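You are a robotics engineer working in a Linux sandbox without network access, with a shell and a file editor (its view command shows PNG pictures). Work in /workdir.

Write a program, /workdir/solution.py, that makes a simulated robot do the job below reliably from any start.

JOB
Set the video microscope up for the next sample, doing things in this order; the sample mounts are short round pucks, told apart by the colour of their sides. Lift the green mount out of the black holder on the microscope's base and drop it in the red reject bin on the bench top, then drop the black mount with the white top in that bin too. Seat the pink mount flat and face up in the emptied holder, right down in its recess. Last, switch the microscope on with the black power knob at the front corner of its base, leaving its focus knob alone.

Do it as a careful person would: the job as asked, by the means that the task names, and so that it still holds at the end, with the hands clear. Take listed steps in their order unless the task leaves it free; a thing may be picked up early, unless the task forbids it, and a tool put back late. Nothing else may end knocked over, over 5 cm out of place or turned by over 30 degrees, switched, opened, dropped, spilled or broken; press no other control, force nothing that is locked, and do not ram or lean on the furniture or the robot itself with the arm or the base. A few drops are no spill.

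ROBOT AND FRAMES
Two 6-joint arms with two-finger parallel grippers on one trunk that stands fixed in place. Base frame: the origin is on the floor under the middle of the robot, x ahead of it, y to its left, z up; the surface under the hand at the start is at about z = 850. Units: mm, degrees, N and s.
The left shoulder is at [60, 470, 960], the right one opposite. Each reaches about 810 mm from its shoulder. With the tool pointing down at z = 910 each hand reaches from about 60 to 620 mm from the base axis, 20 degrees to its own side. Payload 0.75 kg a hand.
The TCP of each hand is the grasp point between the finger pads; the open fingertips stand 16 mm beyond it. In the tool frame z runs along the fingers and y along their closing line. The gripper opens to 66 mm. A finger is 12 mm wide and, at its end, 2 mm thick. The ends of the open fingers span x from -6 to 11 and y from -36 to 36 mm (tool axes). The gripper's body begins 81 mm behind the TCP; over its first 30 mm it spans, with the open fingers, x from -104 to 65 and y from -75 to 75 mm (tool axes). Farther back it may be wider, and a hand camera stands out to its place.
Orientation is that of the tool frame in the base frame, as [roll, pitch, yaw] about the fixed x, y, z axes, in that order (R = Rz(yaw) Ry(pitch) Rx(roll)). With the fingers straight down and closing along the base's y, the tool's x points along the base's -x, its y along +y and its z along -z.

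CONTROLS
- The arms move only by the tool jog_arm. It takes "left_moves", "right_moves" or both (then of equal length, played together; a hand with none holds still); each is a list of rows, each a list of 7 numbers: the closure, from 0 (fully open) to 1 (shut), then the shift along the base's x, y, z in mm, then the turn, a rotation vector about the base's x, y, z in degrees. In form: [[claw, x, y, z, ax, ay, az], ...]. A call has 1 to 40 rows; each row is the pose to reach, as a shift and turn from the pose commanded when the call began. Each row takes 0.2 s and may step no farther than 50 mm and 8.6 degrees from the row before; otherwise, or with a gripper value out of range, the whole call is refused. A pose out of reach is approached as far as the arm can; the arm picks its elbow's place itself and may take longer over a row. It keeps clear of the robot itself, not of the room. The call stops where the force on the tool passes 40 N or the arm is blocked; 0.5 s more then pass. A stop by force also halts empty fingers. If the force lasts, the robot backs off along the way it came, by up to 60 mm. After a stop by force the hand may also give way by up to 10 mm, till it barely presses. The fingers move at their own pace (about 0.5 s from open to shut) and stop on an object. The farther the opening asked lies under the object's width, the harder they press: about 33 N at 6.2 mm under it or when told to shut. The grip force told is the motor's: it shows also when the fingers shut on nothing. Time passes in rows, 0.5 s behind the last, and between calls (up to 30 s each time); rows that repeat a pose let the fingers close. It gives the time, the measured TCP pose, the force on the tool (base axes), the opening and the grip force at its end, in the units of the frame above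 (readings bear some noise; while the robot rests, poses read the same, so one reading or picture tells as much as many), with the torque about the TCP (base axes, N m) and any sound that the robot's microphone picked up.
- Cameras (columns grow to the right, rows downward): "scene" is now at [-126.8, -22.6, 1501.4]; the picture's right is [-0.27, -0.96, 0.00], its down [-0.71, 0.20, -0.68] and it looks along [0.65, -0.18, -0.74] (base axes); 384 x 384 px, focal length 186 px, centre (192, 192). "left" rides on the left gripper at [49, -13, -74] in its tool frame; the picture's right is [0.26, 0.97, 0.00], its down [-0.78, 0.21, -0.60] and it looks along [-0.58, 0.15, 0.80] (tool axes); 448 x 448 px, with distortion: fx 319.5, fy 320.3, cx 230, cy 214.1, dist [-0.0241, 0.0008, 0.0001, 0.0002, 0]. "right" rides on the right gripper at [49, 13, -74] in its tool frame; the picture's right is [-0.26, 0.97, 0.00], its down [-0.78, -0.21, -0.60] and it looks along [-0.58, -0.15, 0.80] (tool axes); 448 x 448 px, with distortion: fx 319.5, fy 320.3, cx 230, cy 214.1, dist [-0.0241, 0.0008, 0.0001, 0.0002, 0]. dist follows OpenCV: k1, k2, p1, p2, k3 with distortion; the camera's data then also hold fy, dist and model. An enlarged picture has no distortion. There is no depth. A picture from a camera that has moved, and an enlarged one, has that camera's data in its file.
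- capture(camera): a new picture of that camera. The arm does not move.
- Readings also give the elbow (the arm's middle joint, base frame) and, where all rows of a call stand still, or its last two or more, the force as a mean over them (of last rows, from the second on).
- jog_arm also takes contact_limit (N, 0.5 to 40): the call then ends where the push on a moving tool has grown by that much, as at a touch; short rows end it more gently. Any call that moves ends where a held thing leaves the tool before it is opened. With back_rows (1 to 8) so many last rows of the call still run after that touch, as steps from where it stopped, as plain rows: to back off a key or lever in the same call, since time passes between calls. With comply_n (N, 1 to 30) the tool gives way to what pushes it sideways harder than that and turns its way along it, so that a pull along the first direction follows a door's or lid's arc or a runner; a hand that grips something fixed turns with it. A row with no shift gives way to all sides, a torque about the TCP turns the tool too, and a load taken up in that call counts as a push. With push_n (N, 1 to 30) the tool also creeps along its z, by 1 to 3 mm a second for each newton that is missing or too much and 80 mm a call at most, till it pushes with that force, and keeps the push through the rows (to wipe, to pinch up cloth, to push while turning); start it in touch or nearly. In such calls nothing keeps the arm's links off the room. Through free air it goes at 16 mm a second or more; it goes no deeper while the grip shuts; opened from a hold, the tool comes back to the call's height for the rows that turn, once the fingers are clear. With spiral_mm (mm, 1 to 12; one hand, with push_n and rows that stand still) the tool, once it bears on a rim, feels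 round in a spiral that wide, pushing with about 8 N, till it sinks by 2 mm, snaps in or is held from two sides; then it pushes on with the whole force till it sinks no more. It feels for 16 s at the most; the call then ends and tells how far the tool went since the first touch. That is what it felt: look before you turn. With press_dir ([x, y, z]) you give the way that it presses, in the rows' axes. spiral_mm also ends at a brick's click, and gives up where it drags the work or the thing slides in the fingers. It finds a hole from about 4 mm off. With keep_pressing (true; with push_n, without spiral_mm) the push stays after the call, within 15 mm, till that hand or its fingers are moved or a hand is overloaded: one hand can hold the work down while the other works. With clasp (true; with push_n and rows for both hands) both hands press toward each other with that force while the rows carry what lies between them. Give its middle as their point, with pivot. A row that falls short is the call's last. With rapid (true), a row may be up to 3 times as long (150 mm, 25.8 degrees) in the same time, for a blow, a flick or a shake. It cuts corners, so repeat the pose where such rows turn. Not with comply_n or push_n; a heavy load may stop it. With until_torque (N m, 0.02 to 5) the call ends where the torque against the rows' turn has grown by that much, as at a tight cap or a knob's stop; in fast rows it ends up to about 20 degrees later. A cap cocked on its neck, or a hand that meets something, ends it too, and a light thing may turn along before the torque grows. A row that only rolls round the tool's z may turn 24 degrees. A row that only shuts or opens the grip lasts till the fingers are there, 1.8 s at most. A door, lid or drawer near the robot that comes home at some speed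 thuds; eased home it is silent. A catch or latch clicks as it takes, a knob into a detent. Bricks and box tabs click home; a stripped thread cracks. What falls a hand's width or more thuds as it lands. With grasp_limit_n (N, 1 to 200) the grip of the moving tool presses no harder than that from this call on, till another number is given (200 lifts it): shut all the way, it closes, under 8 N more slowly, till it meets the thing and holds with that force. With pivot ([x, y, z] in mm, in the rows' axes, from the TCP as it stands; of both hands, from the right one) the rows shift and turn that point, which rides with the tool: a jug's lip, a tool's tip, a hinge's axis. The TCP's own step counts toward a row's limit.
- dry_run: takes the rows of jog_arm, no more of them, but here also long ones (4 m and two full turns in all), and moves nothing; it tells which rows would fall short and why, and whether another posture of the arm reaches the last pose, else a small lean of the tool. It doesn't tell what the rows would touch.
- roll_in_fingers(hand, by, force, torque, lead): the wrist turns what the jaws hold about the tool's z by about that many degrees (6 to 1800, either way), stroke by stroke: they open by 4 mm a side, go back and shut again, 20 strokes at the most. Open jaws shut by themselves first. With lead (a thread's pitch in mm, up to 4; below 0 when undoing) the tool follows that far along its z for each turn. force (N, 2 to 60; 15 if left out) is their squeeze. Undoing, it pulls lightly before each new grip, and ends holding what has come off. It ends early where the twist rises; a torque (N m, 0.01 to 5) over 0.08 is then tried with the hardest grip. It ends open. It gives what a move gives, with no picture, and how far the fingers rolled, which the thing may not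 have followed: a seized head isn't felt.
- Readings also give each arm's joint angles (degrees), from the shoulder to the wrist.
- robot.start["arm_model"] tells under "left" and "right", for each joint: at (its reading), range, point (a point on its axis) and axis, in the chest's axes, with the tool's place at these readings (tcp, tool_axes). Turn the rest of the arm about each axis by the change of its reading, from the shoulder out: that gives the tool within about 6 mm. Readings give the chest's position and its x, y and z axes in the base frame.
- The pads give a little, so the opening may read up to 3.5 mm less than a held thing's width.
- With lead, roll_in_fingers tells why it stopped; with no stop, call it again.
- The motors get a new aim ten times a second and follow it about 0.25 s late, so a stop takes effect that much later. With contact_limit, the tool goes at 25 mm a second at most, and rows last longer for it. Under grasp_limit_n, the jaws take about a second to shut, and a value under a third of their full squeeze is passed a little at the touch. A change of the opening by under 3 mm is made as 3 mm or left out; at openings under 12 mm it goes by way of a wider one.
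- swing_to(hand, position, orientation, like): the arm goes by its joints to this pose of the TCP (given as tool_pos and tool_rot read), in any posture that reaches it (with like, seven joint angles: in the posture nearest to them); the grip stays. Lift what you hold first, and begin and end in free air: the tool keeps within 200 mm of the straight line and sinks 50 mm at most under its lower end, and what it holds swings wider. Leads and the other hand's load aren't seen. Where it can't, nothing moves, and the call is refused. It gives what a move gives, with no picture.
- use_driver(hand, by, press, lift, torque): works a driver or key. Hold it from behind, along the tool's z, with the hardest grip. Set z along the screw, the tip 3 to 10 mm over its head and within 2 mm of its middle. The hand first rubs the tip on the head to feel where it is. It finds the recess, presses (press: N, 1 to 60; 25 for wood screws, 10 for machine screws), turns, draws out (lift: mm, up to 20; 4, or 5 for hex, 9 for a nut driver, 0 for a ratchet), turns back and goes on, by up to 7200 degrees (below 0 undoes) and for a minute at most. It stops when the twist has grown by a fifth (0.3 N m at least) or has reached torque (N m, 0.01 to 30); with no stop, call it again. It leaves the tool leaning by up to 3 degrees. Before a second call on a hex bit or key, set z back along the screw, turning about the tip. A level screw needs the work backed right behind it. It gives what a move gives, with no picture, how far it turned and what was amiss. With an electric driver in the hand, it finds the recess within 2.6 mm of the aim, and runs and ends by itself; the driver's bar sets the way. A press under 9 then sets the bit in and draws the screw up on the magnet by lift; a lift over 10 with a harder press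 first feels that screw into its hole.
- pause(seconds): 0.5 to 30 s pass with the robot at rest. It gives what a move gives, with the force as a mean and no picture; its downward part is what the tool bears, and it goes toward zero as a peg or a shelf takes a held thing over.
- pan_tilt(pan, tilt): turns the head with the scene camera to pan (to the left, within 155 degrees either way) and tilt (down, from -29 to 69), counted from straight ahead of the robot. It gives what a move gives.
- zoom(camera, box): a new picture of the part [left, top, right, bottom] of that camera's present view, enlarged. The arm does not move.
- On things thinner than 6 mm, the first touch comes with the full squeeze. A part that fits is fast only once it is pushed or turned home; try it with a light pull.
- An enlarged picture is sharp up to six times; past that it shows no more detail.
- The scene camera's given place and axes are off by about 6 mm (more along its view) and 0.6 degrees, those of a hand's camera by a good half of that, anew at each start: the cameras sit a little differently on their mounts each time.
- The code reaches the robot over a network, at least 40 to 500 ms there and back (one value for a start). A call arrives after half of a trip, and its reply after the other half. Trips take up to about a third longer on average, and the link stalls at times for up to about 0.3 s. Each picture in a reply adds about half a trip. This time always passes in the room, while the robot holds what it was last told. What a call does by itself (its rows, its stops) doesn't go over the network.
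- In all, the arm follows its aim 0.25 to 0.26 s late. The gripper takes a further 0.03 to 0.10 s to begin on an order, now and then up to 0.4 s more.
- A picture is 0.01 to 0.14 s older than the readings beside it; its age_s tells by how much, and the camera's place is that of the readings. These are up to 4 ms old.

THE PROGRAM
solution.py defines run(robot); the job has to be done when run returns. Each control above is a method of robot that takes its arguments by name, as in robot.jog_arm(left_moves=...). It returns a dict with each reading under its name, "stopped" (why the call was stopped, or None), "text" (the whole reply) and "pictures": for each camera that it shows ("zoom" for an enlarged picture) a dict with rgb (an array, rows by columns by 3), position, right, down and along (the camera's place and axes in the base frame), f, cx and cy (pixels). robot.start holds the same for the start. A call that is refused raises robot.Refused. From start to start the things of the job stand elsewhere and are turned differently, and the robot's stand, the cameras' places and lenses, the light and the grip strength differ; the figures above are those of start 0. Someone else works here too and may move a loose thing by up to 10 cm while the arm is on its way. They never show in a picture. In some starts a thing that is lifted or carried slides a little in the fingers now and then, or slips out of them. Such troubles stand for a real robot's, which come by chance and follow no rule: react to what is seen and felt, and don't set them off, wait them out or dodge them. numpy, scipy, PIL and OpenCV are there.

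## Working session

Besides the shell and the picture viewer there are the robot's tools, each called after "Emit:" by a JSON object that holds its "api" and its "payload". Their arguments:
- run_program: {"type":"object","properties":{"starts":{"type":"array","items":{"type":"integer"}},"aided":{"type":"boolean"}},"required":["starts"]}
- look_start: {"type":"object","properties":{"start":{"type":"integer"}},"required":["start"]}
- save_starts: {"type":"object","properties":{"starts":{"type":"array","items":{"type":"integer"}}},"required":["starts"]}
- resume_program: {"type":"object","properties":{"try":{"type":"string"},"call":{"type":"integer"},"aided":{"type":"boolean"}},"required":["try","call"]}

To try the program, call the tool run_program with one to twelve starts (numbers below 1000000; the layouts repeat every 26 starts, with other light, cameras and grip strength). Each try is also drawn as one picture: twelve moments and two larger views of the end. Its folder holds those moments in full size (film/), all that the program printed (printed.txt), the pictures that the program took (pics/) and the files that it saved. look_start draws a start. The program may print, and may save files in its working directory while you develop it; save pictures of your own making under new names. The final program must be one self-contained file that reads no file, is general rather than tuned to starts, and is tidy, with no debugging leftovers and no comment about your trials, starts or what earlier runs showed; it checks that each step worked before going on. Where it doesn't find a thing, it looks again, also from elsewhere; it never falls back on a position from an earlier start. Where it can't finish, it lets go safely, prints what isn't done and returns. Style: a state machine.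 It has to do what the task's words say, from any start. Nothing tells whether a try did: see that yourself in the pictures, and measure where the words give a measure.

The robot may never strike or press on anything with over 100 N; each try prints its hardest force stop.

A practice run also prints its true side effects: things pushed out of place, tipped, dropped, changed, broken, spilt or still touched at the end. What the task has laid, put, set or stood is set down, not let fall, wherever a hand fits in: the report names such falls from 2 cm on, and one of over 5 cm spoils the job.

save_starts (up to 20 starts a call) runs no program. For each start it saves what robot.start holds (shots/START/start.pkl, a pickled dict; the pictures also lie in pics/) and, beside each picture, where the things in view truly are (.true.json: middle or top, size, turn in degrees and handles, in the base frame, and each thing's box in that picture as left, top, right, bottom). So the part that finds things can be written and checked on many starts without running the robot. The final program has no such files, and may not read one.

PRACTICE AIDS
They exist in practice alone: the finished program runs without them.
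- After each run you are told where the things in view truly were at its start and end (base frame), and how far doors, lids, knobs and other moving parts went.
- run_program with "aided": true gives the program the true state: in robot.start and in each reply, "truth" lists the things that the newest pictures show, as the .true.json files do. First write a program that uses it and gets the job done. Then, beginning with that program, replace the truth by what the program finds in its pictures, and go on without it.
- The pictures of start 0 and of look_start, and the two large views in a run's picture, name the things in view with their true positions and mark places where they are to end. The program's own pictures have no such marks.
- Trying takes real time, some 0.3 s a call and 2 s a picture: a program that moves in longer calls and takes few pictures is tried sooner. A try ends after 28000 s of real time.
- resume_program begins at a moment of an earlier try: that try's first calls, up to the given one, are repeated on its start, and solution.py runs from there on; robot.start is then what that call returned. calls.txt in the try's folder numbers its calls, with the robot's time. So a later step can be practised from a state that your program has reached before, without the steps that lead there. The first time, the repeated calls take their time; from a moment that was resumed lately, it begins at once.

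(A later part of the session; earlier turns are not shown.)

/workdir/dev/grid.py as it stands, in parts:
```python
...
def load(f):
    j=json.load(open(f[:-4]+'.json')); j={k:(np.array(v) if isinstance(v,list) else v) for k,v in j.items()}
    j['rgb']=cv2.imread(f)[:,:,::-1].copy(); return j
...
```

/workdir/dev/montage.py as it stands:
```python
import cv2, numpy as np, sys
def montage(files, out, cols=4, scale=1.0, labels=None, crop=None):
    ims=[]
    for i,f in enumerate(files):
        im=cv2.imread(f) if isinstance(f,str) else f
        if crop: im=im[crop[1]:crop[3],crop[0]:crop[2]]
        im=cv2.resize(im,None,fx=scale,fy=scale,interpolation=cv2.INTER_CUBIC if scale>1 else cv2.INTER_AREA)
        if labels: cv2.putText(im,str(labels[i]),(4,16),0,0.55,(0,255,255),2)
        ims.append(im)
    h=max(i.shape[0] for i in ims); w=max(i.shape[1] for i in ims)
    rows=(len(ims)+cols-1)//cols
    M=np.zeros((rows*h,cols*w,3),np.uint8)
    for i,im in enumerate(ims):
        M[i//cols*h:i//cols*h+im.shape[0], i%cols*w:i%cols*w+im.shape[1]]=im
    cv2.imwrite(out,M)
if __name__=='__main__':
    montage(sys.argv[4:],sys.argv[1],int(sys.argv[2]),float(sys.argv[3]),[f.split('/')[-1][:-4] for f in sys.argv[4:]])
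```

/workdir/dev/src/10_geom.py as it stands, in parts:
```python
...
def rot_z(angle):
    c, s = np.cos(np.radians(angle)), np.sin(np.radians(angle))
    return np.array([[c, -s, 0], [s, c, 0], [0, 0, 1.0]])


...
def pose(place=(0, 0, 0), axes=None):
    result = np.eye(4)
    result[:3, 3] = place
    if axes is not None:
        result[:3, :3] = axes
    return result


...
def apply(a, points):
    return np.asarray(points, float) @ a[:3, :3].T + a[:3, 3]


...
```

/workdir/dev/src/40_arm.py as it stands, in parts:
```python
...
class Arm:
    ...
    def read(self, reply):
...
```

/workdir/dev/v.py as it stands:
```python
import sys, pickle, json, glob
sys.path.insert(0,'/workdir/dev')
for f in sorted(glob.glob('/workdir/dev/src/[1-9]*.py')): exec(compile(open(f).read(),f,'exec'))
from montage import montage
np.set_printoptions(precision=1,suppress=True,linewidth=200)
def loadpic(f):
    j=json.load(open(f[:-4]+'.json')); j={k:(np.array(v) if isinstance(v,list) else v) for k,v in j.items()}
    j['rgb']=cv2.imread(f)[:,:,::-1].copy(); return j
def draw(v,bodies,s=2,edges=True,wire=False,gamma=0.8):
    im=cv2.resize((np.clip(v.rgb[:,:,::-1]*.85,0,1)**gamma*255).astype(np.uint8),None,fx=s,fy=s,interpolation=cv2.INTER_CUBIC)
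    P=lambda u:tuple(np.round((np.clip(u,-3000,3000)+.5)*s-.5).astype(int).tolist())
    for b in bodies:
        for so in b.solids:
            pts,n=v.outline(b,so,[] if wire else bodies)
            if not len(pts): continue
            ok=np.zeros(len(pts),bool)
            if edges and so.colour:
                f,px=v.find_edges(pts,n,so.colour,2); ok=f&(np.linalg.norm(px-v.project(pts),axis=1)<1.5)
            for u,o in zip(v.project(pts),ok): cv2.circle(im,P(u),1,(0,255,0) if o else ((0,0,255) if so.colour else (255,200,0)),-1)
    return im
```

View /workdir/dev/m.png

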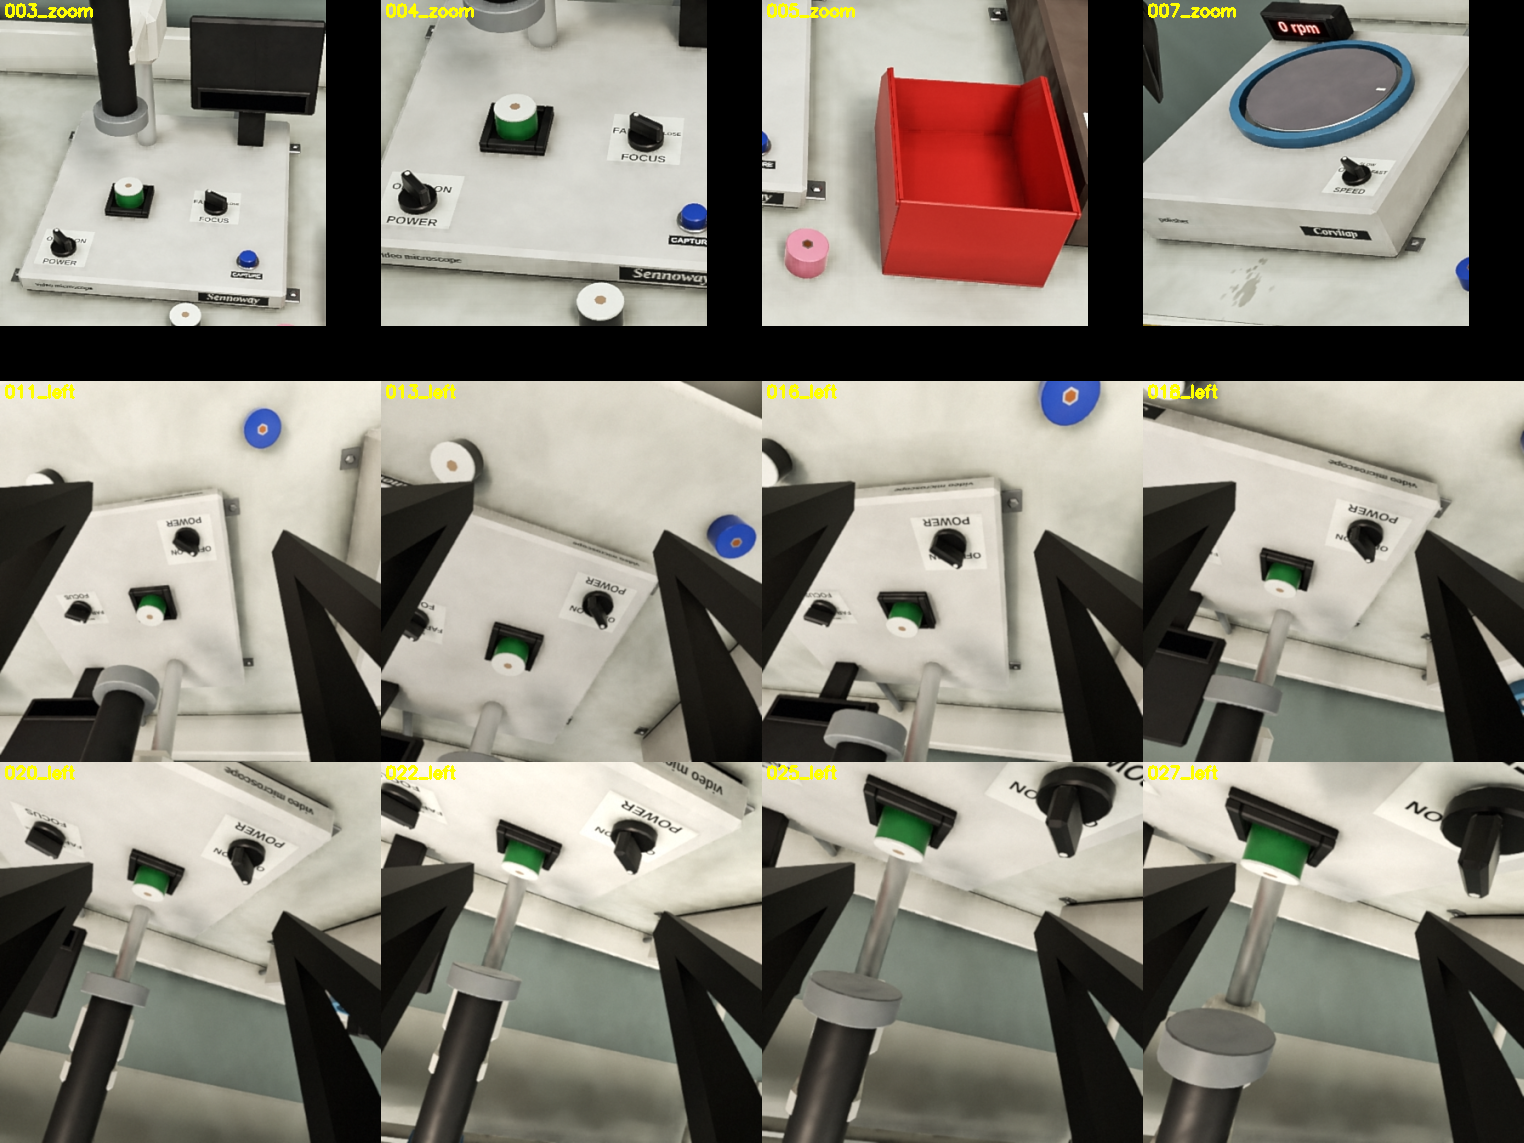

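```bash
cd /workdir; cat > dev/t6.py <<'E'
exec(open('/workdir/dev/v.py').read())
for s in range(26):
    T={}
    for f in glob.glob(f'shots/{s}/pics/*.true.json'):
        for t in json.load(open(f))['things']:
            T[(t['name'],tuple(t.get('centre',t.get('top'))))]=t
    H=[np.array(k[1]) for k in T if k[0]=='video microscope stage'][0]
    g=lambda n:[ (np.array(k[1])-H)[:2].round().astype(int).tolist() for k in T if k[0]==n]
    b=[T[k] for k in T if k[0]=='reject bin'][0]
    c=apply(pose(np.array(b['centre'])-H,rot_z(b['yaw'])),box((-70,70),(-105,105),(0,)))
    st=pickle.load(open(f'shots/{s}/start.pkl','rb'))
    print(s,H[:2].astype(int).tolist(),'dry',g('housing dryer heat dial'),'pol',g('polisher speed dial'),'binymin %.0f'%c[:,1].min(),'L',np.round(st['left_tool_pos']).astype(int).tolist(),'R',np.round(st['right_tool_pos']).astype(int).tolist())
E
python3 dev/t6.py; python3 dev/montage.py dev/m.png 3 1.0 runs/007_start6/pics/006_zoom.png runs/007_start0/pics/006_zoom.png runs/007_start13/pics/006_zoom.png
```

```text
0 [590, -20] dry [[-120, -495]] pol [[-135, 325]] binymin -432 L [300, 470, 1165] R [290, -205, 1167]
1 [590, -20] dry [[-120, -495]] pol [[-135, 325]] binymin -435 L [300, 470, 1158] R [291, -203, 1137]Traceback (most recent call last):
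  File "/workdir/dev/t6.py", line 9, in <module>
    b=[T[k] for k in T if k[0]=='reject bin'][0]
      ~~~~~~~~~~~~~~~~~~~~~~~~~~~~~~~~~~~~~~~^^^
IndexError: list index out of range
```

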